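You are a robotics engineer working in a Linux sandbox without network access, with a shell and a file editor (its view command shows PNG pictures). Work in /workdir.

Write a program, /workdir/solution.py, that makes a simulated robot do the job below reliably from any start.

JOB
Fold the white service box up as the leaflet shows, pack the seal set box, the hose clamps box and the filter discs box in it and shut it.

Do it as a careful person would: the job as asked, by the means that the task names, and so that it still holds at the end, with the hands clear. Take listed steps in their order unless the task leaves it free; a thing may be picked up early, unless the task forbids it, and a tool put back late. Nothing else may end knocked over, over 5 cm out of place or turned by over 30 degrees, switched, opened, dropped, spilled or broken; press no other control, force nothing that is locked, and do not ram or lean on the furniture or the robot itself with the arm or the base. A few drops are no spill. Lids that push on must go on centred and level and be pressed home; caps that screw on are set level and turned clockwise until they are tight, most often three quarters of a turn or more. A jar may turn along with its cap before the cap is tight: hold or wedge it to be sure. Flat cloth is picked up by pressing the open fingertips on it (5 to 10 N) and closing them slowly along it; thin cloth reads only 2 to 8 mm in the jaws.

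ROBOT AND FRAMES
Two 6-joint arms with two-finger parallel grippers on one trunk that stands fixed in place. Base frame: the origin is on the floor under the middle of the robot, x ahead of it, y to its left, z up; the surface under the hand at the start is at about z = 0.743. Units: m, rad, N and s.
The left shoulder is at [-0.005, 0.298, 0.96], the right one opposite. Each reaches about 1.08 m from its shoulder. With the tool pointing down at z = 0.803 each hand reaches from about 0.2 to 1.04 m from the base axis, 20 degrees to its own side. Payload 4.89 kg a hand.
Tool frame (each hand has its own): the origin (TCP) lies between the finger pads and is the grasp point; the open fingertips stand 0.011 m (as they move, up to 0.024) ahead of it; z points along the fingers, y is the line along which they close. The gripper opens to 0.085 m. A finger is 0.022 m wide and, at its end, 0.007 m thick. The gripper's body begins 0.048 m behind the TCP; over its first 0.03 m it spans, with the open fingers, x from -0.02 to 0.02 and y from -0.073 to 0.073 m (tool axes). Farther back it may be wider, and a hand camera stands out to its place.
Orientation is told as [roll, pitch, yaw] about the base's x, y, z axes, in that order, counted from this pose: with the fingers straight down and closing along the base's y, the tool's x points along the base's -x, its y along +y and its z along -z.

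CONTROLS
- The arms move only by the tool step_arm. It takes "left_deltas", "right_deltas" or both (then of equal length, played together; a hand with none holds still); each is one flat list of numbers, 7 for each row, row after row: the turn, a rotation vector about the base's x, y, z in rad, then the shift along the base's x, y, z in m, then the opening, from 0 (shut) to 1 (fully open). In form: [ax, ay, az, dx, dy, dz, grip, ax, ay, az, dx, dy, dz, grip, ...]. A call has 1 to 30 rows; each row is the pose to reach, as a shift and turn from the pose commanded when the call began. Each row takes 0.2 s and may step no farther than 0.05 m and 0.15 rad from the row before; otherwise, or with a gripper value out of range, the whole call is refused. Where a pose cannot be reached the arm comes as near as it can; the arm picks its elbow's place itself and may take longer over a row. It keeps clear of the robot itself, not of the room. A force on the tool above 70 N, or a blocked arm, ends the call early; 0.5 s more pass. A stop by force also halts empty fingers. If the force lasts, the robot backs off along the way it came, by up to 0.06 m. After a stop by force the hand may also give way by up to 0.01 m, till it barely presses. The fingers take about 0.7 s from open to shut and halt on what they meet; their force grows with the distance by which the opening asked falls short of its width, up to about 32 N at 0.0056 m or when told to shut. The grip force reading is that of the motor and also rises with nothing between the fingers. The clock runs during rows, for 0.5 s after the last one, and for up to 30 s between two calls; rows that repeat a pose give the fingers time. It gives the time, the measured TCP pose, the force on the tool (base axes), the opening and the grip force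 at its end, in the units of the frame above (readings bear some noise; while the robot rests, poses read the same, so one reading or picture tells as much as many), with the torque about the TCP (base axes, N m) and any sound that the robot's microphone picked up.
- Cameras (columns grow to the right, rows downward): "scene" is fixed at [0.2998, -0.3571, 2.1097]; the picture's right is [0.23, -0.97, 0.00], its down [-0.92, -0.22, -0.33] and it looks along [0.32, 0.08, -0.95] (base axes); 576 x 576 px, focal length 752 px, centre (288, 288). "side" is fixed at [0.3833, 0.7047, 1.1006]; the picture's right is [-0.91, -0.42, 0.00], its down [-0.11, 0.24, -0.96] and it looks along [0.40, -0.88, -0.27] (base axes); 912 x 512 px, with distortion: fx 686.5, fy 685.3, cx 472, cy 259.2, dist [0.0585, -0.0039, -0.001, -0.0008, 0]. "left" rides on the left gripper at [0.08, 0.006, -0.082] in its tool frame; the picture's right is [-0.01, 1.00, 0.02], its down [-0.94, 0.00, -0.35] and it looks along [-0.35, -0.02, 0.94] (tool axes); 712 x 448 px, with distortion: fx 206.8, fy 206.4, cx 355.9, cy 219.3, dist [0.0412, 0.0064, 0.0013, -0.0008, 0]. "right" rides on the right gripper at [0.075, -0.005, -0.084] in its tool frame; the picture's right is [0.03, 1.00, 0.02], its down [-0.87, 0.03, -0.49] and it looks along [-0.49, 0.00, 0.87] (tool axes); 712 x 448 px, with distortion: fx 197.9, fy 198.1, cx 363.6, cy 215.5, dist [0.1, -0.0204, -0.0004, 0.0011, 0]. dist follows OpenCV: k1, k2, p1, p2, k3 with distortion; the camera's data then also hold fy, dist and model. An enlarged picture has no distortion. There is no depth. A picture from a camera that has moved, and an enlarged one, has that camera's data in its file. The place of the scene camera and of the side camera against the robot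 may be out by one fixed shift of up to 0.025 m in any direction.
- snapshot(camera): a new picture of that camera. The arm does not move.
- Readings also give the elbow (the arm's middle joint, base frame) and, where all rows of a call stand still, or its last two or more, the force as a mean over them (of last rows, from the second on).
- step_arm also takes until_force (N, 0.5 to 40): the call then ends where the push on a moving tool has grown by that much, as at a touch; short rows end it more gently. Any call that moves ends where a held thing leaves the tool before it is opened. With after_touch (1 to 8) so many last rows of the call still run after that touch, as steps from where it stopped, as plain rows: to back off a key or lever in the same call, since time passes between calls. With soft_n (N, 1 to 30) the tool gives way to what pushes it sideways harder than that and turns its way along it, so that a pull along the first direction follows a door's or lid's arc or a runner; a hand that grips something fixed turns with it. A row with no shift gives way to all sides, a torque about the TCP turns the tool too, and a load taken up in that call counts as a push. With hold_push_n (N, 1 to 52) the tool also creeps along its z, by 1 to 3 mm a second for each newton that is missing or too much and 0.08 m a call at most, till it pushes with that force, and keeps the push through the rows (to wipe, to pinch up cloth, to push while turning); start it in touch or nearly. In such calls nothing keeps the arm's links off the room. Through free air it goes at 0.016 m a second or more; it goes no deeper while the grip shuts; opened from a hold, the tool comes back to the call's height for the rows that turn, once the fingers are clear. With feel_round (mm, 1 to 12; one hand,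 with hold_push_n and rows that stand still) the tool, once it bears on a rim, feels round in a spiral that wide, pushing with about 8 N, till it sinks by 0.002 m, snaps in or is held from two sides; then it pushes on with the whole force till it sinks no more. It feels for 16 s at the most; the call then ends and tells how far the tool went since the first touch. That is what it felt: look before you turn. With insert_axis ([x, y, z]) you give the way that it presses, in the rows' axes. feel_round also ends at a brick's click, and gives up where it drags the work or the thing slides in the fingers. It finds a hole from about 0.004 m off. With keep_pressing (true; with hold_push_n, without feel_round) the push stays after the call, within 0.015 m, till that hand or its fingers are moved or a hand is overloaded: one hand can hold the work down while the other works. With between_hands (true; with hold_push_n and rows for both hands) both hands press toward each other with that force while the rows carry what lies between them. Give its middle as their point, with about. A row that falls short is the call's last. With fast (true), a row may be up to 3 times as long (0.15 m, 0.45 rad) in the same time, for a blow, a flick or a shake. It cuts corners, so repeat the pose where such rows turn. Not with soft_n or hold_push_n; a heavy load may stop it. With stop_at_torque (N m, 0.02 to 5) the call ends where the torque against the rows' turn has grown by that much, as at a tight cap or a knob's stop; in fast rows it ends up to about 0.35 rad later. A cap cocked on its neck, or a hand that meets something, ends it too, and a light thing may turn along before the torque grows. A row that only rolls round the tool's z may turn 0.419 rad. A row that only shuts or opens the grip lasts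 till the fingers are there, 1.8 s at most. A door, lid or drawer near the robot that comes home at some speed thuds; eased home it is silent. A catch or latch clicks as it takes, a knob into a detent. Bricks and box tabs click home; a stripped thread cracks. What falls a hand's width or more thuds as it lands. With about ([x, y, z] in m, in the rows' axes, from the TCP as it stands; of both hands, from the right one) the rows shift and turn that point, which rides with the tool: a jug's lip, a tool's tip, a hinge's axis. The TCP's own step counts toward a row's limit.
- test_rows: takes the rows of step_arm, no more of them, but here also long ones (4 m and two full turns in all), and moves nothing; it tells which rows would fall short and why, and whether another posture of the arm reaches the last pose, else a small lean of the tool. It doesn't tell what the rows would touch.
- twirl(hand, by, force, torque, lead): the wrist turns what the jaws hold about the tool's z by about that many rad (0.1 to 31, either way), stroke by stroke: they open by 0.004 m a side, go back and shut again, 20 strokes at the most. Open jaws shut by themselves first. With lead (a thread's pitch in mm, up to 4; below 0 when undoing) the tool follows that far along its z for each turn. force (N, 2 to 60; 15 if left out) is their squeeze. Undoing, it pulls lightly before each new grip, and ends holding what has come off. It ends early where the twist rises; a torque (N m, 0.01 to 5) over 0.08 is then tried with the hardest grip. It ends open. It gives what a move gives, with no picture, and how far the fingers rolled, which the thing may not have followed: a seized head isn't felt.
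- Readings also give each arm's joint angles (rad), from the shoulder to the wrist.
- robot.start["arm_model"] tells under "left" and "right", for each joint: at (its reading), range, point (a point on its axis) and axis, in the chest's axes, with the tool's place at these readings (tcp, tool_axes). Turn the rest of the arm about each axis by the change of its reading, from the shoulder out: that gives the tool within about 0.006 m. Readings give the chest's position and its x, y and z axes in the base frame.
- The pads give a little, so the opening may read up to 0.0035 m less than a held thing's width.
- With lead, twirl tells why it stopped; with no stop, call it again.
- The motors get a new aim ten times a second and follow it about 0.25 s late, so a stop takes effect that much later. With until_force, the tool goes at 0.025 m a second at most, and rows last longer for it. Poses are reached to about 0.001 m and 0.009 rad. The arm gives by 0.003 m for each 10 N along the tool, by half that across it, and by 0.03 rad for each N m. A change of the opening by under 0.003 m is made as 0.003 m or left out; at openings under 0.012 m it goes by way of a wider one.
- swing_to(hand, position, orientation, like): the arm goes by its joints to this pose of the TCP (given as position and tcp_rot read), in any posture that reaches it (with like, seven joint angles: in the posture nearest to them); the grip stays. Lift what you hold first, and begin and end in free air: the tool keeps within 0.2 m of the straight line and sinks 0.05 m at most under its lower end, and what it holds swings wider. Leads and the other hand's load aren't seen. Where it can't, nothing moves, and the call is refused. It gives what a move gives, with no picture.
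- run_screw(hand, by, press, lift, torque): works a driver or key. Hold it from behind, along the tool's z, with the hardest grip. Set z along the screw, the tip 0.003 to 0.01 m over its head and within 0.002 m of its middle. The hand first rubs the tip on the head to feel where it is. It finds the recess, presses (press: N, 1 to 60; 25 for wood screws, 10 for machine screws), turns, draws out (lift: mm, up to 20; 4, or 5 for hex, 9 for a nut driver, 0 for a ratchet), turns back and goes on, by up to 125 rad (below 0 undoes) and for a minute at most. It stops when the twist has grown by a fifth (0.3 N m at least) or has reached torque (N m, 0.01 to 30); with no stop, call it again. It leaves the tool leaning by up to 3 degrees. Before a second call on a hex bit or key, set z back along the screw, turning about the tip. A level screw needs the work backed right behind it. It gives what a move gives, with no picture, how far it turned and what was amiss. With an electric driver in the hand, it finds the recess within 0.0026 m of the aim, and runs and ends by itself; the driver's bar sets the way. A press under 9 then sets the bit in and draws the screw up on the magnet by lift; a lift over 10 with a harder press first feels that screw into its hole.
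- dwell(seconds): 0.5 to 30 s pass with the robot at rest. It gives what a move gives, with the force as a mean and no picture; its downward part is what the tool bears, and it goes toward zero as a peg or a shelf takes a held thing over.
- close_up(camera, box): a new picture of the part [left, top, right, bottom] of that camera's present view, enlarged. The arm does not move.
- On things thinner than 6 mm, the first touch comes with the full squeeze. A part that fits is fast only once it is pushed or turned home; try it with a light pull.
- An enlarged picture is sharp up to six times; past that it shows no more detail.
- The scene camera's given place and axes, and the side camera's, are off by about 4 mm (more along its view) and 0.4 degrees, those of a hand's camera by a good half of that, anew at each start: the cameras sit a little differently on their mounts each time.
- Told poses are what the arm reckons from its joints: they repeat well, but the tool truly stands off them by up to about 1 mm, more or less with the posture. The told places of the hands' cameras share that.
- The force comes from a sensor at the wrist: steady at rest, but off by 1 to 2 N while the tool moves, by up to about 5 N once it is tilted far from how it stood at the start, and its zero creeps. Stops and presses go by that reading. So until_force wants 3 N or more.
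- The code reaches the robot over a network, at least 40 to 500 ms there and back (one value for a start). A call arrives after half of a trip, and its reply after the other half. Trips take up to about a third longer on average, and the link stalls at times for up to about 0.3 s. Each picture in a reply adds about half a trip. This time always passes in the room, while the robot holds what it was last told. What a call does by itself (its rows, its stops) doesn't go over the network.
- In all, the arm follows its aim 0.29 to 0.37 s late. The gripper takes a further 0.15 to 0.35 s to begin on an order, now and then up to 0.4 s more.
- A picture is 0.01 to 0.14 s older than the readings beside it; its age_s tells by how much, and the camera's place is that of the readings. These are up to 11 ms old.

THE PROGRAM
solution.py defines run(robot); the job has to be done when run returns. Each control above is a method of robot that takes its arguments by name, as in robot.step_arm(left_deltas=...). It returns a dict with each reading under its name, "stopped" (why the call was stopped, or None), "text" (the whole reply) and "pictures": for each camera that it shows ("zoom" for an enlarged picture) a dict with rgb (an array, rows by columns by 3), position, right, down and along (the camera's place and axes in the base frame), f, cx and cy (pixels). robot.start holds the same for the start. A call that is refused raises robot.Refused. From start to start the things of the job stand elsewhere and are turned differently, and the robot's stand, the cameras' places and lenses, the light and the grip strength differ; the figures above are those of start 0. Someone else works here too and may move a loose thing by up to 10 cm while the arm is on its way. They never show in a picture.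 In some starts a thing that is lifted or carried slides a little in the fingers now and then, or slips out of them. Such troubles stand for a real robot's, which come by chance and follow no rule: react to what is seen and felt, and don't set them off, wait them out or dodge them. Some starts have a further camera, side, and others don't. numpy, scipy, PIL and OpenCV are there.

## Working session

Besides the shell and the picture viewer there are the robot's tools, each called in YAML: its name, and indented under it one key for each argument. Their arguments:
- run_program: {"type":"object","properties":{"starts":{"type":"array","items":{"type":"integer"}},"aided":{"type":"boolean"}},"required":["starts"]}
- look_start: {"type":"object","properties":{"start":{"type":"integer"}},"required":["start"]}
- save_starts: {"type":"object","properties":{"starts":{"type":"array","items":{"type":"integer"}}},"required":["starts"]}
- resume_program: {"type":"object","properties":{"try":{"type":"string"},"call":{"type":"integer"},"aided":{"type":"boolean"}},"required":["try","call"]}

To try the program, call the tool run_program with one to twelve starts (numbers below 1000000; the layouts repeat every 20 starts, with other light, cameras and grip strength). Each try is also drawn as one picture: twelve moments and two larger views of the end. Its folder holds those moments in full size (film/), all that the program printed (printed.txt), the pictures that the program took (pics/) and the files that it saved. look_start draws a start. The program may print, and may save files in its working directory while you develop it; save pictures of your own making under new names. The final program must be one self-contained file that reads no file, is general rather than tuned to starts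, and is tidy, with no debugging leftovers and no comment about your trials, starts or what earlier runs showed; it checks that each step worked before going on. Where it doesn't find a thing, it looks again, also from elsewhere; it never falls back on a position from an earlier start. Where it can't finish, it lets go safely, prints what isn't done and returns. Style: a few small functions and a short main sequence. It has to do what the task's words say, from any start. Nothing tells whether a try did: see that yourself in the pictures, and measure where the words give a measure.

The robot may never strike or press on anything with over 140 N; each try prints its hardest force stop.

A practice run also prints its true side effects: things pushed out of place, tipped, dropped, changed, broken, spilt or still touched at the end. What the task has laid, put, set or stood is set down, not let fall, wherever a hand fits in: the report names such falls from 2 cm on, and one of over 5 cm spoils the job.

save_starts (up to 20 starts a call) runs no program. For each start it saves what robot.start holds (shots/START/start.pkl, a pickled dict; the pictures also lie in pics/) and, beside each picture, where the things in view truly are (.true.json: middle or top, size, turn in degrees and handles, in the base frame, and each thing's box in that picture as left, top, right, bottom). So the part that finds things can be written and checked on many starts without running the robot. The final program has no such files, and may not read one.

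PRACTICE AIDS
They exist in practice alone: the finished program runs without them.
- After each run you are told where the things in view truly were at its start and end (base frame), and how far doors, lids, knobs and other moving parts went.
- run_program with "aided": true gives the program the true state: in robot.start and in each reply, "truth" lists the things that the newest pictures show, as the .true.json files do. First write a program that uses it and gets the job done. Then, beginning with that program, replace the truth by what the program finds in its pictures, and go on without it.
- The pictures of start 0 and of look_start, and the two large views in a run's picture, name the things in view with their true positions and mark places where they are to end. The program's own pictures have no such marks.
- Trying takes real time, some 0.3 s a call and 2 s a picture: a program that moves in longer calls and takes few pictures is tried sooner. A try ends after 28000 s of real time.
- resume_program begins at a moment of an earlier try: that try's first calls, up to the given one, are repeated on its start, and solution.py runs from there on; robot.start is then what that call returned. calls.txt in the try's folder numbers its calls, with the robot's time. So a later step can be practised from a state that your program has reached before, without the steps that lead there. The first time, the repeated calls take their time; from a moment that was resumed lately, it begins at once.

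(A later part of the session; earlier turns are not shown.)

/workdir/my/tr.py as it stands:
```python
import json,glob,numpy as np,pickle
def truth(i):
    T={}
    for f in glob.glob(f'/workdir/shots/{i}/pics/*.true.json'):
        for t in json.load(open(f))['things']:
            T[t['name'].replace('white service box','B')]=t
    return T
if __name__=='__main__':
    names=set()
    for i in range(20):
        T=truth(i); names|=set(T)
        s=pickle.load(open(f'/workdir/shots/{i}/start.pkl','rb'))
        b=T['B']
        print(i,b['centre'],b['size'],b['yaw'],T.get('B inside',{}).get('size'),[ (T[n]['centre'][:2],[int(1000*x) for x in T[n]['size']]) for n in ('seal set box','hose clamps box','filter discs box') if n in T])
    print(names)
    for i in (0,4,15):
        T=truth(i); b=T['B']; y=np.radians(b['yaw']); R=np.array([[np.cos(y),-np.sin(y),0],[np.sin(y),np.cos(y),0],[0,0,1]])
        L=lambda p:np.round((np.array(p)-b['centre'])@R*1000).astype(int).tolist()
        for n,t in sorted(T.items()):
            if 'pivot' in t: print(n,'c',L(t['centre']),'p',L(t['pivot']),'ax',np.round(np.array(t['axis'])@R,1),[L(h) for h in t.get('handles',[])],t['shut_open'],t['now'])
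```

View /workdir/my/a.png

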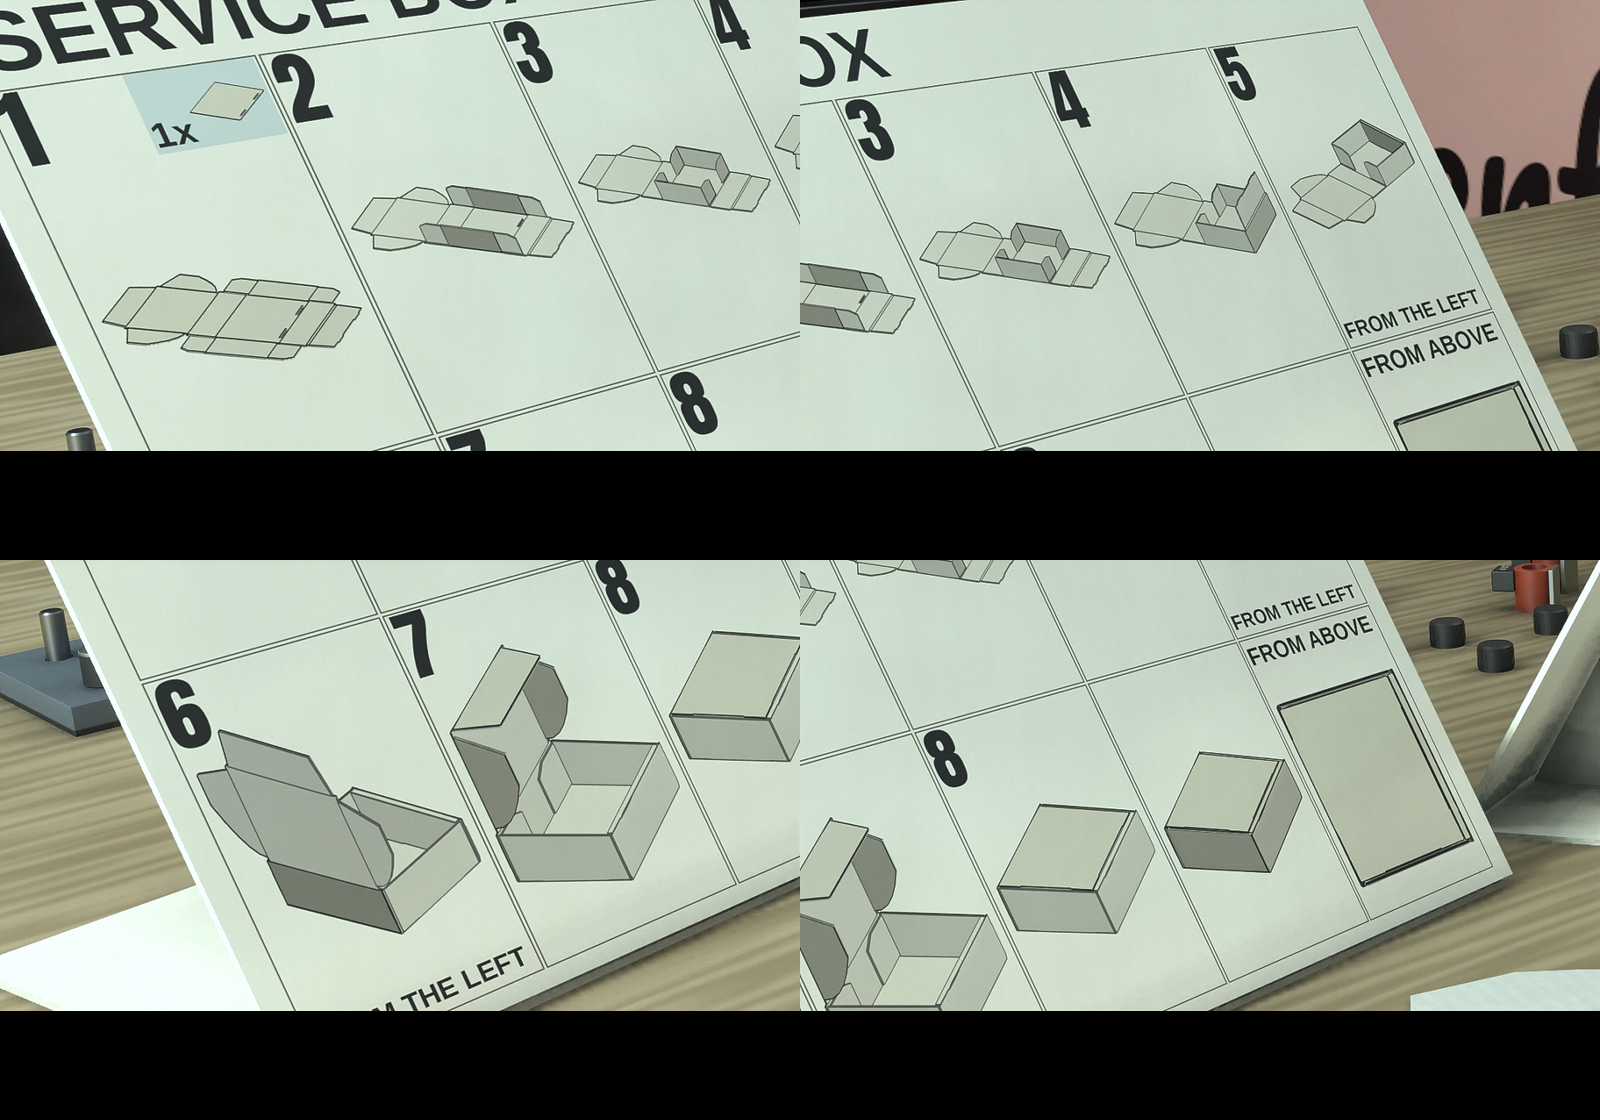

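View /workdir/my/b.png

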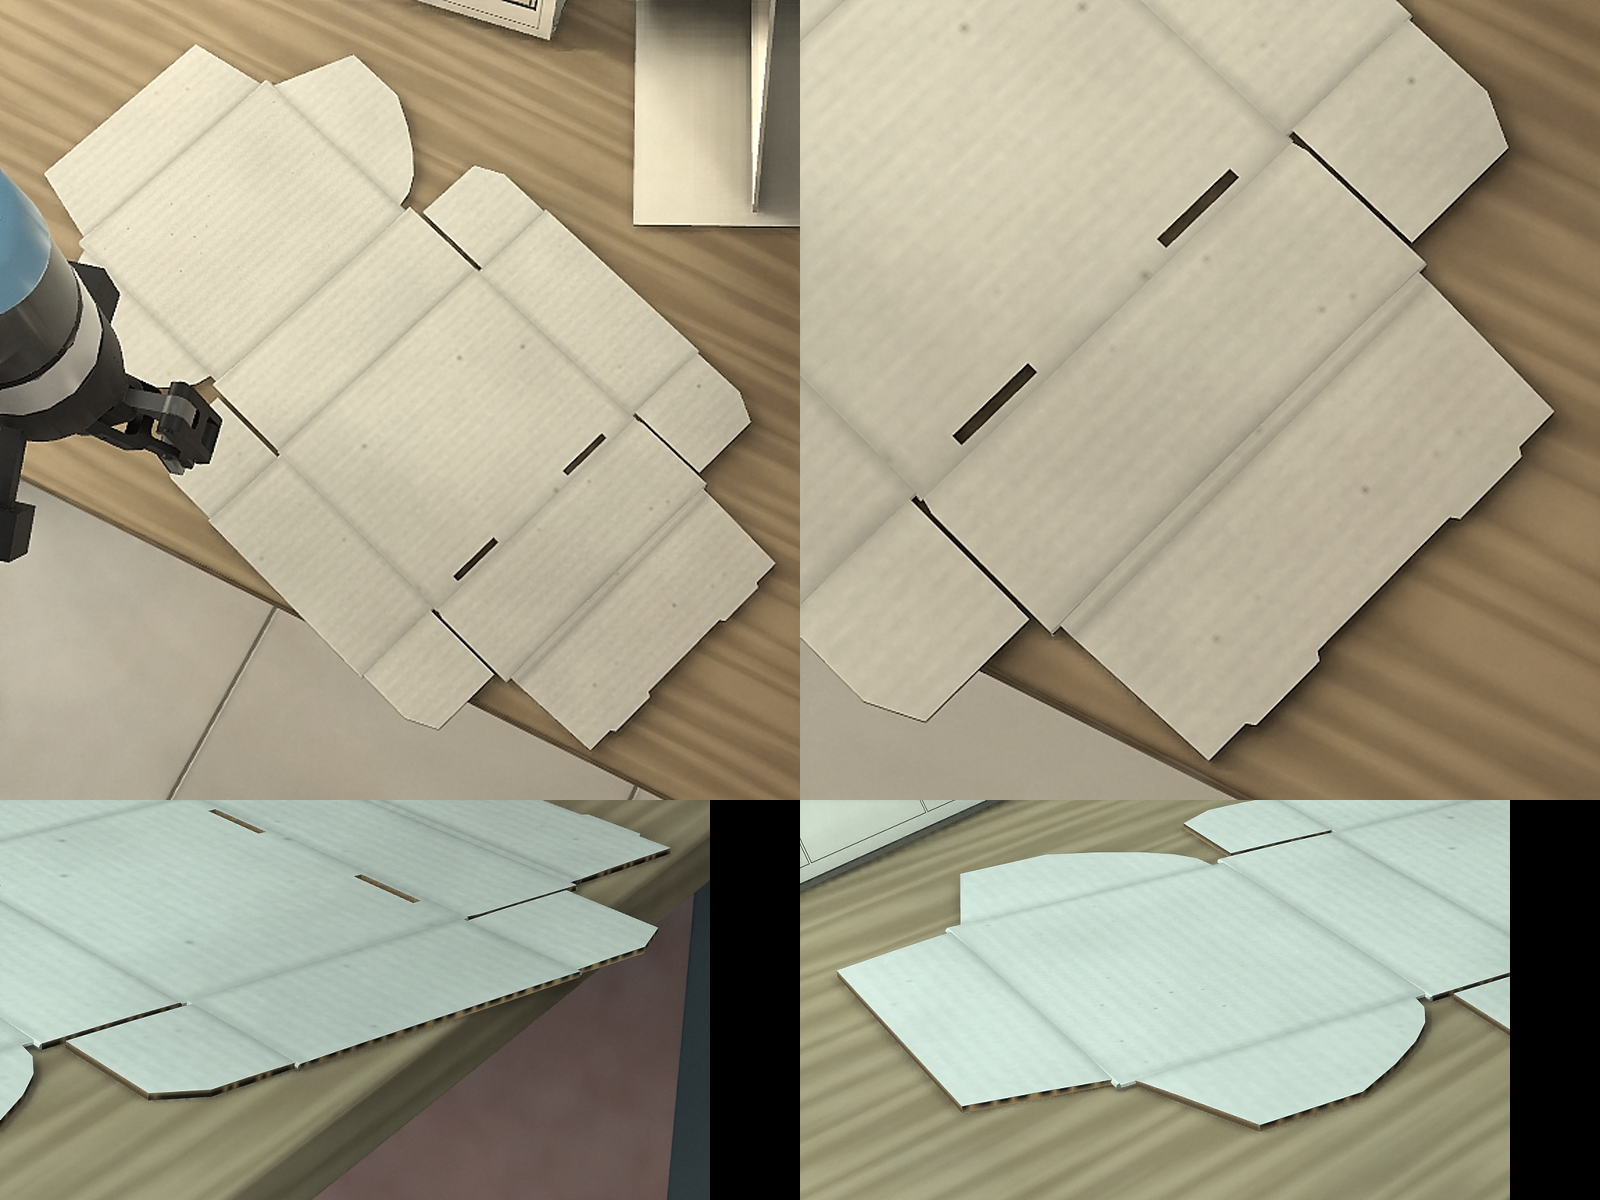

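```bash
cd /workdir && mkdir -p dev
cat > dev/lib0.py <<'E'
import time
import numpy as np
import cv2
from scipy.spatial.transform import Rotation as Rot
np.set_printoptions(precision=4, suppress=True, linewidth=160)
DOWN = np.diag([-1.0, 1.0, -1.0])
HANDS = ('left', 'right')
def rot(axis, deg):
    a=np.array(axis,float); return Rot.from_rotvec(a/np.linalg.norm(a)*np.radians(deg)).as_matrix()
class Arms:
    def __init__(s, robot):
        s.robot=robot; s.r=robot.start; s.p={}; s.R={}; s.g={}; s.T={}
        for h in HANDS:
            s.sync(h); s.g[h]=float(np.clip(s.r[h+'_width']/0.085,0,1))
            if s.g[h]<0.06: s.g[h]=0
        s.note(s.r)
    def note(s,r):
        s.new={}
        tr=r.get('truth')
        if tr:
            if isinstance(tr,dict): tr=tr['things']
            for t in tr: s.new[t['name'].replace('white service box','B')]=t
            s.T.update(s.new)
    def sync(s,h):
        s.p[h]=np.array(s.r[h+'_position']); s.R[h]=Rot.from_euler('xyz',s.r[h+'_tcp_rot']).as_matrix()@DOWN
    def F(s,h): return np.array(s.r[h+'_ft_force'])
    def play(s, paths, **kw):
        n=max(len(v) for v in paths.values())
        paths={h:list(v)+[v[-1]]*(n-len(v)) for h,v in paths.items()}
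        for i in range(0,n,30):
            a={}
            for h,v in paths.items():
                rows=[]
                for p,R,g in v[i:i+30]:
                    rows+=[*Rot.from_matrix(R@s.R[h].T).as_rotvec(),*(p-s.p[h]),g]
                a[h+'_deltas']=[float(x) for x in rows]
            s.r=s.robot.step_arm(**a,**kw); s.note(s.r)
            for h,v in paths.items():
                s.p[h],s.R[h],s.g[h]=v[i:i+30][-1]
            if s.r['stopped']:
                for h in paths: s.sync(h)
                break
        return s.r
    def line(s,h,way,step=0.04,turn=0.13):
        out=[]; p0,R0,g0=s.p[h],s.R[h],s.g[h]
        for w in way:
            p,R,g=w[:3]; st=w[3] if len(w)>3 else step
            p=p0 if p is None else np.array(p,float); R=R0 if R is None else R; g=g0 if g is None else g
            v=Rot.from_matrix(R@R0.T).as_rotvec()
            n=int(max(1,np.ceil(np.linalg.norm(p-p0)/st),np.ceil(np.linalg.norm(v)/turn)))
            for k in range(1,n+1): out.append((p0+(p-p0)*k/n,Rot.from_rotvec(v*k/n).as_matrix()@R0,g))
            p0,R0,g0=p,R,g
        return out
    def go(s,h,*way,step=0.04,**kw):
        return s.play({h:s.line(h,way,step)},**kw)
    def angles(s,tag=''):
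        print(tag,'t=%.1f'%s.r['clock'],{k[2:]:t['now'] for k,t in s.new.items() if 'now' in t and abs(t['now'])>0.5}, [(t['centre'],t['yaw'],t['tilt']) for k,t in s.new.items() if k=='B'])
E
cat > dev/e1.py <<'E'
def zoom(A,cam,P,half):
    c=A.robot.start['pictures'][cam]; d=np.array(P)-c['position']; z=d@c['along']
    u=c['cx']+c['f']*(d@c['right'])/z; v=c['cy']+c['f']*(d@c['down'])/z; r=half*c['f']/z
    H,W=c['rgb'].shape[:2]; k=W/H
    r_=A.robot.close_up(camera=cam,box=[int(max(0,u-r*k)),int(max(0,v-r)),int(min(W,u+r*k)),int(min(H,v+r))]); A.note(r_); return r_
def run(robot):
    A=Arms(robot)
    c=robot.start['pictures']['side']
    d=c['along'].copy(); d[2]=0; d/=np.linalg.norm(d)
    P=c['position']+d*0.8; P[2]=0.95
    yaw=np.degrees(np.arctan2(d[1],d[0]))
    R=rot([0,0,1],yaw)@DOWN
    for g in (1,0.6,0.25,0):
        t=time.time(); r=A.go('left',(P,R,g),(P,R,g)); print(time.time()-t, list(r['pictures']), 'truth' in r)
        t=time.time(); zoom(A,'side',P+[0,0,0.05],0.09); print(time.time()-t, len(A.new))
    print(r['text']); print([k for k in r])
    r=A.go('left',(P,rot([0,0,1],yaw+90)@DOWN,0)); zoom(A,'side',P+[0,0,0.07],0.12)
    r=A.go('left',(P-[0,0,0.15],rot([0,0,1],yaw+90)@DOWN,0)); r=robot.snapshot(camera='side'); print(r['text'],list(r))
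    r=A.go('left',(P-[0,0,0.25],None,0),step=0.005,until_force=4); print(r['text'],r['stopped'])
    r=robot.dwell(seconds=1); print(r['text'])
    r=robot.step_arm(left_deltas=[0,0,0,0,0,0,0]); print(r['text'])
    r=robot.step_arm(left_deltas=[0,0,0,0,0,0.01,0]); print(r['text'])
    print(robot.test_rows(left_deltas=[0,0,0,0,-0.5,0.2,0, 0,0,0,1,0,0,0]))
E
cat > b.sh <<'E'
#!/bin/bash
cd /workdir; cat "$@" > solution.py
E
chmod +x b.sh; ./b.sh dev/lib0.py dev/e1.py
```

```text
(no output)
```

run_program:
  starts: [0]
  aided: true

```text
start 0: the program ran to its end; ended at 24 s after 17 calls; force stops 0; side effects: none; picture: runs/003_start0/film.png
truly, at the start (base frame, m): white service box middle [0.679, -0.151, 0.745], turned -32.0 degrees; seal set box middle [0.77, -0.555, 0.752], turned -166.0 degrees; white service box inside top [0.68, -0.149, 0.746], turned -32.0 degrees; hose clamps box middle [0.725, -0.455, 0.753], turned 131.0 degrees; filter discs box middle [0.6, -0.465, 0.752], turned 48.0 degrees; white service box left back ear middle [0.627, 0.002, 0.745], turned to 0.0 degrees (shut 90.0, open 0.0); white service box left side middle [0.573, -0.086, 0.745], turned to -0.0 degrees (shut 90.0, open 0.0); white service box left lid wing middle [0.698, 0.092, 0.745], turned to 0.0 degrees (shut 90.0, open 0.0); white service box left front ear middle [0.519, -0.173, 0.745], turned to -0.0 degrees (shut 90.0, open 0.0); white service box back wall middle [0.736, -0.058, 0.745], turned to -0.0 degrees (shut 90.0, open 0.0); white service box inner wall middle [0.584, -0.304, 0.745], turned to -0.0 degrees (shut 90.0, open 0.0); white service box lid middle [0.791, 0.031, 0.745], turned to -0.0 degrees (shut 90.0, open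 0.0); white service box wall top middle [0.602, -0.274, 0.745], turned to -0.0 degrees (shut 90.0, open 0.0); white service box front wall middle [0.621, -0.244, 0.745], turned to -0.0 degrees (shut 90.0, open 0.0); white service box right front ear middle [0.73, -0.303, 0.745], turned to -0.0 degrees (shut 90.0, open 0.0); white service box lid flap middle [0.843, 0.115, 0.745], turned to -0.0 degrees (shut 90.0, open 0.0)
truly, at the end (base frame, m): white service box middle [0.679, -0.151, 0.745], turned -32.0 degrees; seal set box middle [0.77, -0.555, 0.752], turned -166.0 degrees; white service box inside top [0.68, -0.149, 0.747], turned -32.0 degrees; hose clamps box middle [0.725, -0.455, 0.753], turned 131.0 degrees; filter discs box middle [0.6, -0.465, 0.752], turned 48.0 degrees; white service box back wall middle [0.736, -0.058, 0.745], turned to -0.0 degrees (shut 90.0, open 0.0); white service box lid middle [0.791, 0.031, 0.745], turned to 0.0 degrees (shut 90.0, open 0.0); white service box left back ear middle [0.627, 0.002, 0.745], turned to 0.0 degrees (shut 90.0, open 0.0); white service box left lid wing middle [0.698, 0.092, 0.745], turned to 0.0 degrees (shut 90.0, open 0.0); white service box left side middle [0.573, -0.086, 0.745], turned to 0.0 degrees (shut 90.0, open 0.0); white service box right back ear middle [0.838, -0.129, 0.745], turned to -0.0 degrees (shut 90.0, open 0.0); white service box right lid wing middle [0.887, -0.025, 0.745], turned to 0.0 degrees (shut 90.0, open 0.0); white service box lid flap middle [0.843, 0.115, 0.745], turned to -0.0 degrees (shut 90.0, open 0.0); white service box right side middle [0.784, -0.216, 0.745], turned to -0.0 degrees (shut 90.0, open 0.0); white service box front wall middle [0.621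, -0.244, 0.745], turned to 0.0 degrees (shut 90.0, open 0.0); white service box left front ear middle [0.519, -0.173, 0.745], turned to 0.0 degrees (shut 90.0, open 0.0)
truly, parts that move: white service box left back ear turns from 90 (shut) to 0 (open) degrees: 0 at the start, 0 to 0 on the way, 0 at the end; white service box left side turns from 90 (shut) to 0 (open) degrees: -0 at the start, -0 to -0 on the way, 0 at the end; white service box left lid wing turns from 90 (shut) to 0 (open) degrees: 0 at the start, 0 to 0 on the way, 0 at the end; white service box left front ear turns from 90 (shut) to 0 (open) degrees: -0 at the start, -0 to -0 on the way, 0 at the end; white service box back wall turns from 90 (shut) to 0 (open) degrees: -0 at the start, -0 to -0 on the way, -0 at the end; white service box inner wall turns from 90 (shut) to 0 (open) degrees: -0 at the start, -0 to -0 on the way, -0 at the end; white service box lid turns from 90 (shut) to 0 (open) degrees: -0 at the start, -0 to -0 on the way, 0 at the end; white service box wall top turns from 90 (shut) to 0 (open) degrees: -0 at the start, -0 to -0 on the way, -0 at the end
 'filter discs box', 'centre': [0.6, -0.465, 0.752], 'size': [0.052, 0.048, 0.017], 'yaw': 48.0, 'tilt': 0, 'foot_top_z': [0.743, 0.76]}, {'name': 'white service box back wall', 'centre': [0.736, -0.058, 0.745], 'moves': 'turns', 'axis': [0.85, -0.53, 0.0], 'pivot': [0.719, -0.086, 0.745], 'now': -0.0, 'shut_open': [90.0, 0.0]}, {'name': 'white service box lid', 'centre': [0.791, 0.031, 0.745], 'moves': 'turns', 'axis': [0.85, -0.53, 0.0], 'pivot': [0.753, -0.03, 0.745], 'now': 0.0, 'shut_open': [90.0, 0.0]}, {'name': 'white service box left back ear', 'centre': [0.627, 0.002, 0.745], 'handles': [[0.65, 0.014, 0.745]],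 'moves': 'turns', 'axis': [0.85, -0.53, 0.0], 'pivot': [0.611, -0.023, 0.745], 'now': 0.0, 'shut_open': [90.0, 0.0]}, {'name': 'white service box left lid wing', 'centre': [0.698, 0.092, 0.745], 'handles': [[0.685, 0.119, 0.745]], 'moves': 'turns', 'axis': [0.53, 0.85, 0.0], 'pivot': [0.717, 0.076, 0.745], 'now': 0.0, 'shut_open': [90.0, 0.0]}, {'name': 'white service box left side', 'centre': [0.573, -0.086, 0.745], 'moves': 'turns', 'axis': [0.53, 0.85, 0.0], 'pivot': [0.601, -0.103, 0.745], 'now': 0.0, 'shut_open': [90.0, 0.0]}, {'name': 'white service box right back ear', 'centre': [0.838, -0.129, 0.745], 'handles': [[0.846, -0.107, 0.745]], 'moves': 'turns', 'axis': [0.85, -0.53, 0.0], 'pivot': [0.823, -0.154, 0.745], 'now': -0.0, 'shut_open': [90.0, 0.0]}, {'name': 'white service box right lid wing', 'centre': [0.887, -0.025, 0.745], 'handles': [[0.917, -0.024, 0.745]], 'moves': 'turns', 'axis': [-0.53, -0.85, 0.0], 'pivot': [0.865, -0.015, 0.745], 'now': 0.0, 'shut_open': [90.0, 0.0]}, {'name': 'white service box lid flap', 'centre': [0.843, 0.115, 0.745], 'handles': [[0.854, 0.133, 0.745]], 'moves': 'turns', 'axis': [0.85, -0.53, 0.0], 'pivot': [0.828, 0.091, 0.745], 'now': -0.0, 'shut_open': [90.0, 0.0]}, {'name': 'white service box right side', 'centre': [0.784, -0.216, 0.745], 'moves': 'turns', 'axis': [-0.53, -0.85, 0.0], 'pivot': [0.756, -0.199, 0.745], 'now': -0.0, 'shut_open': [90.0, 0.0]}, {'name': 'white service box front wall', 'centre': [0.621, -0.244, 0.745], 'moves': 'turns', 'axis': [-0.85, 0.53, 0.0], 'pivot': [0.638, -0.216, 0.745], 'now': 0.0, 'shut_open': [90.0, 0.0]}, {'name': 'white service box left front ear', 'centre': [0.519, -0.173, 0.745], 'handles': [[0.518, -0.199, 0.745]], 'moves': 'turns', 'axis': [-0.85, 0.53, 0.0], 'pivot': [0.534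, -0.148, 0.745], 'now': 0.0, 'shut_open': [90.0, 0.0]}], 'pictures': {}}
```

```bash
cd /workdir; grep -v -E "^right_|chest|elbow|joint" runs/003_start0/printed.txt | cut -c1-700; ls runs/003_start0/pics | grep png; cat runs/003_start0/calls.txt | tr '\n' ';'
cat > my/mont.py <<'E'
import sys,cv2,numpy as np
# mont.py out cols width files...
out,cols,w=sys.argv[1],int(sys.argv[2]),int(sys.argv[3]); fs=sys.argv[4:]
ims=[cv2.imread(f) for f in fs]
ims=[cv2.resize(i,(w,int(i.shape[0]*w/i.shape[1])),interpolation=cv2.INTER_AREA) for i in ims]
for i,f in zip(ims,fs): cv2.putText(i,f.split('/')[-1][:-4],(4,16),0,0.55,(0,0,255),2)
rows=[]
for k in range(0,len(ims),cols):
    r=ims[k:k+cols]; h=max(i.shape[0] for i in r); o=np.zeros((h,w*cols,3),np.uint8)
    for j,i in enumerate(r): o[:i.shape[0],j*w:j*w+w]=i
    rows.append(o)
cv2.imwrite(out,np.vstack(rows))
E
python3 my/mont.py my/a.png 2 800 runs/003_start0/pics/*zoom.png
```

```text
1.4989466667175293 [] True
1.050424337387085 16
1.0053060054779053 [] True
0.8163716793060303 16
1.1552283763885498 [] True
0.726473331451416 16
1.2035956382751465 [] True
0.8169572353363037 16
clock: 10.0
left_position: [0.7188, -0.0224, 0.9501]
left_tcp_rot: [-0.003, 0.005, -1.136]
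left_ft_force: [-0.2, 0.3, -0.1]
left_mean force: [-0.19, 0.21, 0.06]
left_ft_torque: [-0.03, -0.03, 0.0]
left_width: 0.0
left_gripper_force: 22.8
taken ['stopped', 'text', 'taken', 'truth', 'pictures']
clock: 19.3
left_position: [0.7187, -0.0218, 0.7701]
left_tcp_rot: [0.004, 0.0, 0.429]
left_ft_force: [0.8, 0.1, 1.1]
left_ft_torque: [-0.01, 0.05, 0.02]
left_width: 0.0
left_gripper_force: 21.7
stopped in row 8 (left hand): the force on the tool changed by as much as was asked; the commanded pose now lies on the row's line, as far along as the tool got stopped in row 8 (left hand): the force on the tool changed by as much as was asked; the commanded pose now lies on the row's line, as far along as the tool got
clock: 21.1
left_position: [0.7187, -0.0218, 0.7701]
left_tcp_rot: [0.004, 0.0, 0.429]
left_ft_force: [0.8, 0.1, 0.8]
left_mean force: [0.48, 0.19, 0.99]
left_ft_torque: [-0.01, 0.1, 0.02]
left_width: 0.0
left_gripper_force: 21.8
clock: 22.3
left_position: [0.7187, -0.0218, 0.7701]
left_tcp_rot: [0.004, 0.0, 0.429]
left_ft_force: [0.4, 0.5, 1.1]
left_mean force: [0.49, 0.2, 0.97]
left_ft_torque: [-0.05, 0.05, 0.02]
left_width: 0.0
left_gripper_force: 21.9
clock: 23.4
left_position: [0.7187, -0.0217, 0.7804]
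left_tcp_rot: [0.004, 0.0, 0.429]
left_ft_force: [0.3, 0.0, -0.3]
left_ft_torque: [0.02, 0.04, 0.01]
left_width: 0.0
left_gripper_force: 22.7
000_left.png
000_right.png
000_scene.png
000_side.png
002_zoom.png
005_zoom.png
007_zoom.png
009_zoom.png
012_zoom.png
015_side.png
1 2.8 s step_arm;2 3.2 s close_up;3 5.3 s step_arm;4 5.6 s close_up;5 7.7 s step_arm;6 8.1 s close_up;7 10.0 s step_arm;8 10.4 s close_up;9 14.1 s step_arm;10 14.4 s close_up;11 16.3 s step_arm;12 16.7 s snapshot;13 19.3 s step_arm;14 21.1 s dwell;15 22.3 s step_arm;16 23.4 s step_arm;17 23.7 s test_rows;
```

View /workdir/my/a.png

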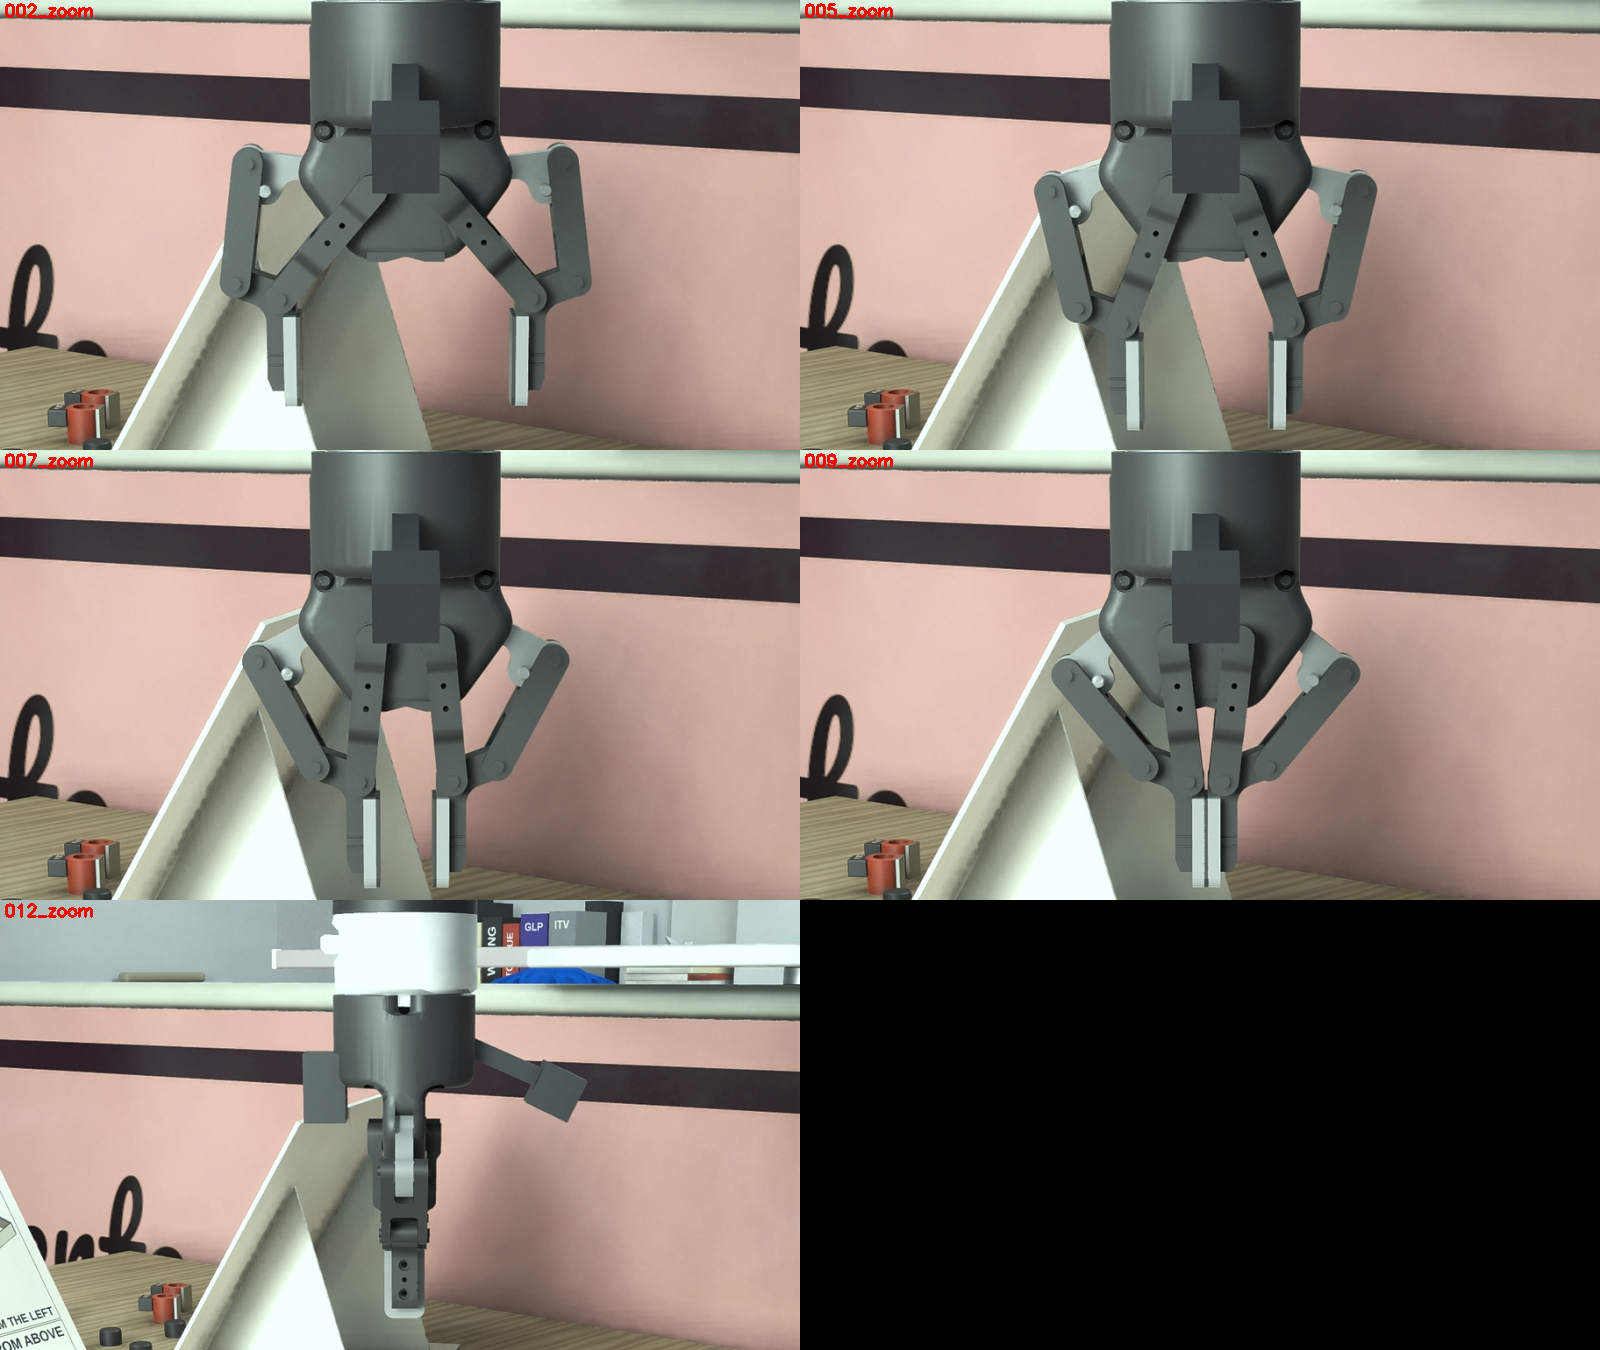

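```bash
cd /workdir && cat >> dev/lib0.py <<'E'
def zoom(A,cam,P,half,pics={}):
    if cam not in pics:
        pics[cam]=A.robot.start['pictures'].get(cam) or A.robot.snapshot(camera=cam)['pictures'][cam]
    c=pics[cam]; d=np.array(P)-c['position']; z=d@c['along']
    u=c['cx']+c['f']*(d@c['right'])/z; v=c['cy']+c['f']*(d@c['down'])/z; r=half*c['f']/z
    H,W=c['rgb'].shape[:2]; k=W/H
    r_=A.robot.close_up(camera=cam,box=[int(max(0,u-r*k)),int(max(0,v-r)),int(min(W,u+r*k)),int(min(H,v+r))]); A.note(r_); return r_
class Frame:
    def __init__(s,A):
        b=A.T['B']; s.R=rot([0,0,1],b['yaw']); s.o=np.array([*b['centre'][:2],b['foot_top_z'][0]])
    def P(s,*p): return s.o+s.R@(np.array(p,float).ravel()/1000)
    def L(s,p): return (np.array(p)-s.o)@s.R*1000
def tiplen(g):
    w=g*0.085; return 0.024-(0.0575-np.sqrt(0.0575**2-(w/2-0.006)**2))+0.0003
def tool(B,zdir,xdir):
    z=np.array(zdir,float); z/=np.linalg.norm(z); x=np.array(xdir,float); x-=z*(x@z); x/=np.linalg.norm(x)
    return B.R@np.column_stack([x,np.cross(z,x),z])
def at(B,p,R,g=0,off=(0,0,0),step=None):
    o=np.array(off)/1000+[0,0,tiplen(g)]
    w=(B.P(p)-R@o,R,g)
    return w if step is None else w+(step,)
sn=lambda d:np.sin(np.radians(d)); cs=lambda d:np.cos(np.radians(d))
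E
cat > dev/e2.py <<'E'
def run(robot):
    A=Arms(robot); B=Frame(A)
    def rep(tag): 
        print(tag,'FL',A.F('left')@B.R,'FR',A.F('right')@B.R,'errR',(np.array(A.r['right_position'])-A.p['right'])@B.R*1000,(A.r['stopped'] or '')[:60]); A.angles('   ')
    RL=tool(B,[0,-sn(35),-cs(35)],[0,1,0])
    A.go('left',at(B,(-30,60,150),RL),at(B,(-30,60,12),RL)); rep('above')
    A.go('left',at(B,(-30,60,-10),RL),step=0.003,until_force=15); rep('hold')
    A.note(robot.snapshot(camera='scene')); print(list(A.new))
    def RR(t): return tool(B,[-sn(t),0,-cs(t)],[0,-1,0])
    R=RR(8); g=1
    sg=np.sign((B.R.T@R[:,1])[0]); off=(0,sg*42.5,0)
    A.go('right',at(B,(167,-30,200),R,g,off),at(B,(167,-30,12),R,g,off)); rep('above')
    A.go('right',at(B,(167,-30,-10),R,g,off),step=0.002,until_force=4); rep('table')
    tip=lambda: B.L(A.p['right']+A.R['right']@(np.array(off)/1000+[0,0,tiplen(g)]))
    z0=tip()[2]+0.5; print(tip())
    A.go('right',at(B,(167,-30,z0),R,g,off)); rep('up')
    A.go('right',at(B,(145,-30,z0),R,g,off),step=0.001,until_force=5); rep('edge'); print(tip())
    r=tip()[0]-91.5
    zoom(A,'side',B.P(120,0,30),0.08)
    for a in (3,6,10,20,30,40):
        A.go('right',at(B,(91.5+r*cs(a),-30,z0+r*sn(a)),RR(8+a/3),g,off),step=0.003); rep(a)
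    zoom(A,'side',B.P(120,0,30),0.08)
    A.go('right',at(B,(170,-30,z0+r*sn(a)),RR(8+a/3),g,off),step=0.003); rep('back')
    zoom(A,'side',B.P(120,0,30),0.08)
    print('.')
E
./b.sh dev/lib0.py dev/e2.py
```

```text
(no output)
```

run_program:
  starts: [16]
  aided: true

```text
start 16: the program ran to its end; ended at 35 s after 17 calls; force stops 0; side effects: kit pack is still touched; picture: runs/004_start16/film.png
truly, at the start (base frame, m): white service box middle [0.553, 0.049, 0.75], turned 5.0 degrees; seal set box middle [0.832, -0.101, 0.756], turned 94.0 degrees; white service box inside top [0.553, 0.051, 0.751], turned 5.0 degrees; hose clamps box middle [0.688, -0.185, 0.757], turned 161.0 degrees; filter discs box middle [0.582, -0.233, 0.757], turned 113.0 degrees; white service box back wall middle [0.543, 0.158, 0.75], turned to -0.0 degrees (shut 90.0, open 0.0); white service box right back ear middle [0.667, 0.163, 0.75], turned to 0.0 degrees (shut 90.0, open 0.0); white service box left back ear middle [0.42, 0.14, 0.75], turned to 0.0 degrees (shut 90.0, open 0.0); white service box lid middle [0.533, 0.262, 0.75], turned to -0.0 degrees (shut 90.0, open 0.0); white service box right side middle [0.676, 0.061, 0.75], turned to -0.0 degrees (shut 90.0, open 0.0); white service box left side middle [0.429, 0.038, 0.75], turned to -0.0 degrees (shut 90.0, open 0.0); white service box inner wall middle [0.569, -0.13, 0.75], turned to -0.0 degrees (shut 90.0, open 0.0); white service box right lid wing middle [0.644, 0.275, 0.75], turned to 0.0 degrees (shut 90.0, open 0.0); white service box left lid wing middle [0.422, 0.255, 0.75], turned to 0.0 degrees (shut 90.0, open 0.0); white service box front wall middle [0.563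, -0.059, 0.75], turned to -0.0 degrees (shut 90.0, open 0.0); white service box wall top middle [0.566, -0.095, 0.75], turned to -0.0 degrees (shut 90.0, open 0.0)
truly, at the end (base frame, m): white service box middle [0.543, 0.051, 0.75], turned 4.0 degrees; seal set box middle [0.832, -0.101, 0.756], turned 94.0 degrees; white service box inside top [0.542, 0.052, 0.751], turned 4.0 degrees; hose clamps box middle [0.688, -0.185, 0.757], turned 161.0 degrees; filter discs box middle [0.582, -0.233, 0.757], turned 113.0 degrees; white service box back wall middle [0.535, 0.16, 0.75], turned to -0.0 degrees (shut 90.0, open 0.0); white service box right side middle [0.666, 0.059, 0.75], turned to -0.0 degrees (shut 90.0, open 0.0); white service box right front ear middle [0.673, -0.043, 0.75], turned to 0.0 degrees (shut 90.0, open 0.0); white service box left back ear middle [0.412, 0.145, 0.75], turned to 0.0 degrees (shut 90.0, open 0.0); white service box left side middle [0.419, 0.042, 0.75], turned to 0.0 degrees (shut 90.0, open 0.0); white service box lid middle [0.528, 0.263, 0.75], turned to -0.0 degrees (shut 90.0, open 0.0); white service box right back ear middle [0.659, 0.162, 0.75], turned to 0.0 degrees (shut 90.0, open 0.0); white service box left lid wing middle [0.416, 0.259, 0.75], turned to 0.0 degrees (shut 90.0, open 0.0); white service box front wall middle [0.55, -0.058, 0.75], turned to 0.0 degrees (shut 90.0, open 0.0); white service box wall top middle [0.553, -0.094, 0.75], turned to -0.0 degrees (shut 90.0, open 0.0); white service box right lid wing middle [0.639, 0.275, 0.75], turned to 0.0 degrees (shut 90.0, open 0.0)
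truly, parts that move: white service box back wall turns from 90 (shut) to 0 (open) degrees: -0 at the start, -0 to -0 on the way, -0 at the end; white service box right back ear turns from 90 (shut) to 0 (open) degrees: 0 at the start, 0 to 0 on the way, 0 at the end; white service box left back ear turns from 90 (shut) to 0 (open) degrees: 0 at the start, 0 to 0 on the way, 0 at the end; white service box lid turns from 90 (shut) to 0 (open) degrees: -0 at the start, -0 to -0 on the way, -0 at the end; white service box right side turns from 90 (shut) to 0 (open) degrees: -0 at the start, -0 to -0 on the way, -0 at the end; white service box left side turns from 90 (shut) to 0 (open) degrees: -0 at the start, -0 to -0 on the way, 0 at the end; white service box inner wall turns from 90 (shut) to 0 (open) degrees: -0 at the start, -0 to -0 on the way, -0 at the end; white service box right lid wing turns from 90 (shut) to 0 (open) degrees: 0 at the start, 0 to 0 on the way, 0 at the end
above FL [-0.5466 -1.6587  2.7   ] FR [-0.0735  0.3076 -0.2   ] errR [0. 0. 0.] 
    t=4.2 {} [([0.553, 0.049, 0.75], 5.0, 0)]
hold FL [-0.4856 -0.9613  3.4   ] FR [-0.6326 -0.3462  0.4   ] errR [0. 0. 0.] stopped in row 5 (left hand): the force on the tool changed 
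    t=6.0 {} [([0.553, 0.05, 0.75], 5.0, 0)]
['B', 'seal set box', 'B inside', 'hose clamps box', 'filter discs box', 'B back wall', 'B left back ear', 'B left side', 'B lid', 'B right back ear', 'B left lid wing', 'B right side', 'B front wall', 'B left front ear', 'B right lid wing', 'B wall top']
above FL [-1.2826 -0.8916  3.8   ] FR [ 0.1731 -0.3163 -0.7   ] errR [0.1127 0.2538 0.4647] 
    t=11.2 {} [([0.553, 0.049, 0.75], 5.0, 0)]
table FL [-0.7285 -1.442   2.6   ] FR [-1.3473 -0.4844  1.2   ] errR [0. 0. 0.] stopped in row 10 (right hand): the force on the tool change
    t=13.9 {} [([0.553, 0.049, 0.75], 5.0, 0)]
[167.0405 -29.889    0.4308]
up FL [-0.8106 -1.234   2.2   ] FR [-0.0872 -0.9962  0.5   ] errR [ 0.0952  0.0546 -0.4661] 
    t=15.1 {} [([0.553, 0.049, 0.75], 5.0, 0)]
edge FL [-1.0012 -1.117   2.4   ] FR [ 1.5678 -0.4383  1.5   ] errR [ 0.377  -0.3541  0.7339] 
    t=20.8 {} [([0.543, 0.051, 0.75], 4.0, 0)]
[145.     -30.       0.9308]
3 FL [-0.711  -1.2428  2.4   ] FR [-0.0087 -0.0996 -0.4   ] errR [-0.0698 -0.5359 -0.0707] 
    t=22.6 {} [([0.542, 0.051, 0.75], 4.0, 0)]
6 FL [-1.183  -0.9003  2.7   ] FR [-0.269  -0.7795 -0.4   ] errR [-0.2829 -0.7264 -0.4622] 
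    t=23.9 {} [([0.542, 0.051, 0.75], 4.0, 0)]
10 FL [-1.1008 -1.1083  2.2   ] FR [ 0.0648 -0.4072 -0.4   ] errR [-0.1943 -0.6268  0.0163] 
    t=25.3 {} [([0.542, 0.051, 0.75], 4.0, 0)]
20 FL [-1.0746 -0.8094  2.6   ] FR [-1.183  -0.9003 -0.7   ] errR [-0.16   -0.4226 -0.7534] 
    t=27.1 {} [([0.542, 0.051, 0.75], 4.0, 0)]
30 FL [-1.0186 -1.3162  2.3   ] FR [-0.6674 -0.7447 -1.7   ] errR [-0.0662 -0.6032 -0.0941] 
    t=28.9 {} [([0.543, 0.051, 0.75], 4.0, 0)]
40 FL [-1.1356 -1.5068  2.5   ] FR [-1.1356 -1.5068 -0.5   ] errR [ 0.1584 -0.1811 -0.3414] 
    t=30.7 {} [([0.543, 0.051, 0.75], 4.0, 0)]
back FL [-1.0099 -1.2166  2.5   ] FR [-1.5428 -1.5715 -0.6   ] errR [-0.4106 -0.101  -0.4414] 
    t=34.8 {} [([0.543, 0.051, 0.75], 4.0, 0)]
.
```

```bash
cd /workdir && python3 - <<'E'
s=open('dev/e2.py').read()
s=s.replace("rep('hold')\n","rep('hold')\n    A.go('left',(A.p['left']-[0,0,0.005],None,None),step=0.002); rep('press')\n").replace("; print(list(A.new))","")
s=s.replace("    print('.')","    print(' '*2600)")
open('dev/e2.py','w').write(s)
s=open('dev/lib0.py').read().replace('precision=4','precision=1')
open('dev/lib0.py','w').write(s)
E
./b.sh dev/lib0.py dev/e2.py
cat > last.sh <<'E'
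#!/bin/bash
ls -d /workdir/runs/* | sort -V | tail -${1:-1} | head -1
E
chmod +x last.sh
```

```text
(no output)
```

run_program:
  starts: [16]
  aided: true

```text
start 16: the program ran to its end; ended at 37 s after 18 calls; force stops 0; side effects: kit pack is still touched; picture: runs/005_start16/film.png
truly, at the start (base frame, m): white service box middle [0.553, 0.049, 0.75], turned 5.0 degrees; seal set box middle [0.832, -0.101, 0.756], turned 94.0 degrees; white service box inside top [0.553, 0.051, 0.751], turned 5.0 degrees; hose clamps box middle [0.688, -0.185, 0.757], turned 161.0 degrees; filter discs box middle [0.582, -0.233, 0.757], turned 113.0 degrees; white service box back wall middle [0.543, 0.158, 0.75], turned to -0.0 degrees (shut 90.0, open 0.0); white service box right back ear middle [0.667, 0.163, 0.75], turned to 0.0 degrees (shut 90.0, open 0.0); white service box left back ear middle [0.42, 0.14, 0.75], turned to 0.0 degrees (shut 90.0, open 0.0); white service box lid middle [0.533, 0.262, 0.75], turned to -0.0 degrees (shut 90.0, open 0.0); white service box right side middle [0.676, 0.061, 0.75], turned to -0.0 degrees (shut 90.0, open 0.0); white service box left side middle [0.429, 0.038, 0.75], turned to -0.0 degrees (shut 90.0, open 0.0); white service box inner wall middle [0.569, -0.13, 0.75], turned to -0.0 degrees (shut 90.0, open 0.0); white service box right lid wing middle [0.644, 0.275, 0.75], turned to 0.0 degrees (shut 90.0, open 0.0); white service box left lid wing middle [0.422, 0.255, 0.75], turned to 0.0 degrees (shut 90.0, open 0.0); white service box front wall middle [0.563, -0.059, 0.75], turned to -0.0 degrees (shut 90.0, open 0.0); white service box wall top middle [0.566, -0.095, 0.75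], turned to -0.0 degrees (shut 90.0, open 0.0)
truly, at the end (base frame, m): white service box middle [0.542, 0.052, 0.75], turned 4.0 degrees; seal set box middle [0.832, -0.101, 0.756], turned 94.0 degrees; white service box inside top [0.541, 0.054, 0.751], turned 4.0 degrees; hose clamps box middle [0.688, -0.185, 0.757], turned 161.0 degrees; filter discs box middle [0.582, -0.233, 0.757], turned 113.0 degrees; white service box back wall middle [0.534, 0.161, 0.75], turned to 0.0 degrees (shut 90.0, open 0.0); white service box right side middle [0.665, 0.06, 0.75], turned to 0.9 degrees (shut 90.0, open 0.0); white service box right front ear middle [0.672, -0.042, 0.75], turned to 0.0 degrees (shut 90.0, open 0.0); white service box left back ear middle [0.411, 0.146, 0.75], turned to 0.0 degrees (shut 90.0, open 0.0); white service box left side middle [0.418, 0.043, 0.75], turned to 0.0 degrees (shut 90.0, open 0.0); white service box lid middle [0.527, 0.265, 0.75], turned to -0.0 degrees (shut 90.0, open 0.0); white service box right back ear middle [0.658, 0.163, 0.75], turned to 0.0 degrees (shut 90.0, open 0.0); white service box left lid wing middle [0.416, 0.261, 0.75], turned to 0.0 degrees (shut 90.0, open 0.0); white service box front wall middle [0.549, -0.057, 0.75], turned to -0.0 degrees (shut 90.0, open 0.0); white service box wall top middle [0.551, -0.093, 0.75], turned to 0.0 degrees (shut 90.0, open 0.0); white service box right lid wing middle [0.638, 0.276, 0.75], turned to 0.0 degrees (shut 90.0, open 0.0)
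truly, parts that move: white service box back wall turns from 90 (shut) to 0 (open) degrees: -0 at the start, -0 to -0 on the way, 0 at the end; white service box right back ear turns from 90 (shut) to 0 (open) degrees: 0 at the start, 0 to 0 on the way, 0 at the end; white service box left back ear turns from 90 (shut) to 0 (open) degrees: 0 at the start, 0 to 0 on the way, 0 at the end; white service box lid turns from 90 (shut) to 0 (open) degrees: -0 at the start, -0 to -0 on the way, -0 at the end; white service box right side turns from 90 (shut) to 0 (open) degrees: -0 at the start, -0 to 0.9 on the way, 0.9 at the end; white service box left side turns from 90 (shut) to 0 (open) degrees: -0 at the start, -0 to -0 on the way, 0 at the end; white service box inner wall turns from 90 (shut) to 0 (open) degrees: -0 at the start, -0 to -0 on the way, -0 at the end; white service box right lid wing turns from 90 (shut) to 0 (open) degrees: 0 at the start, 0 to 0 on the way, 0 at the end
```

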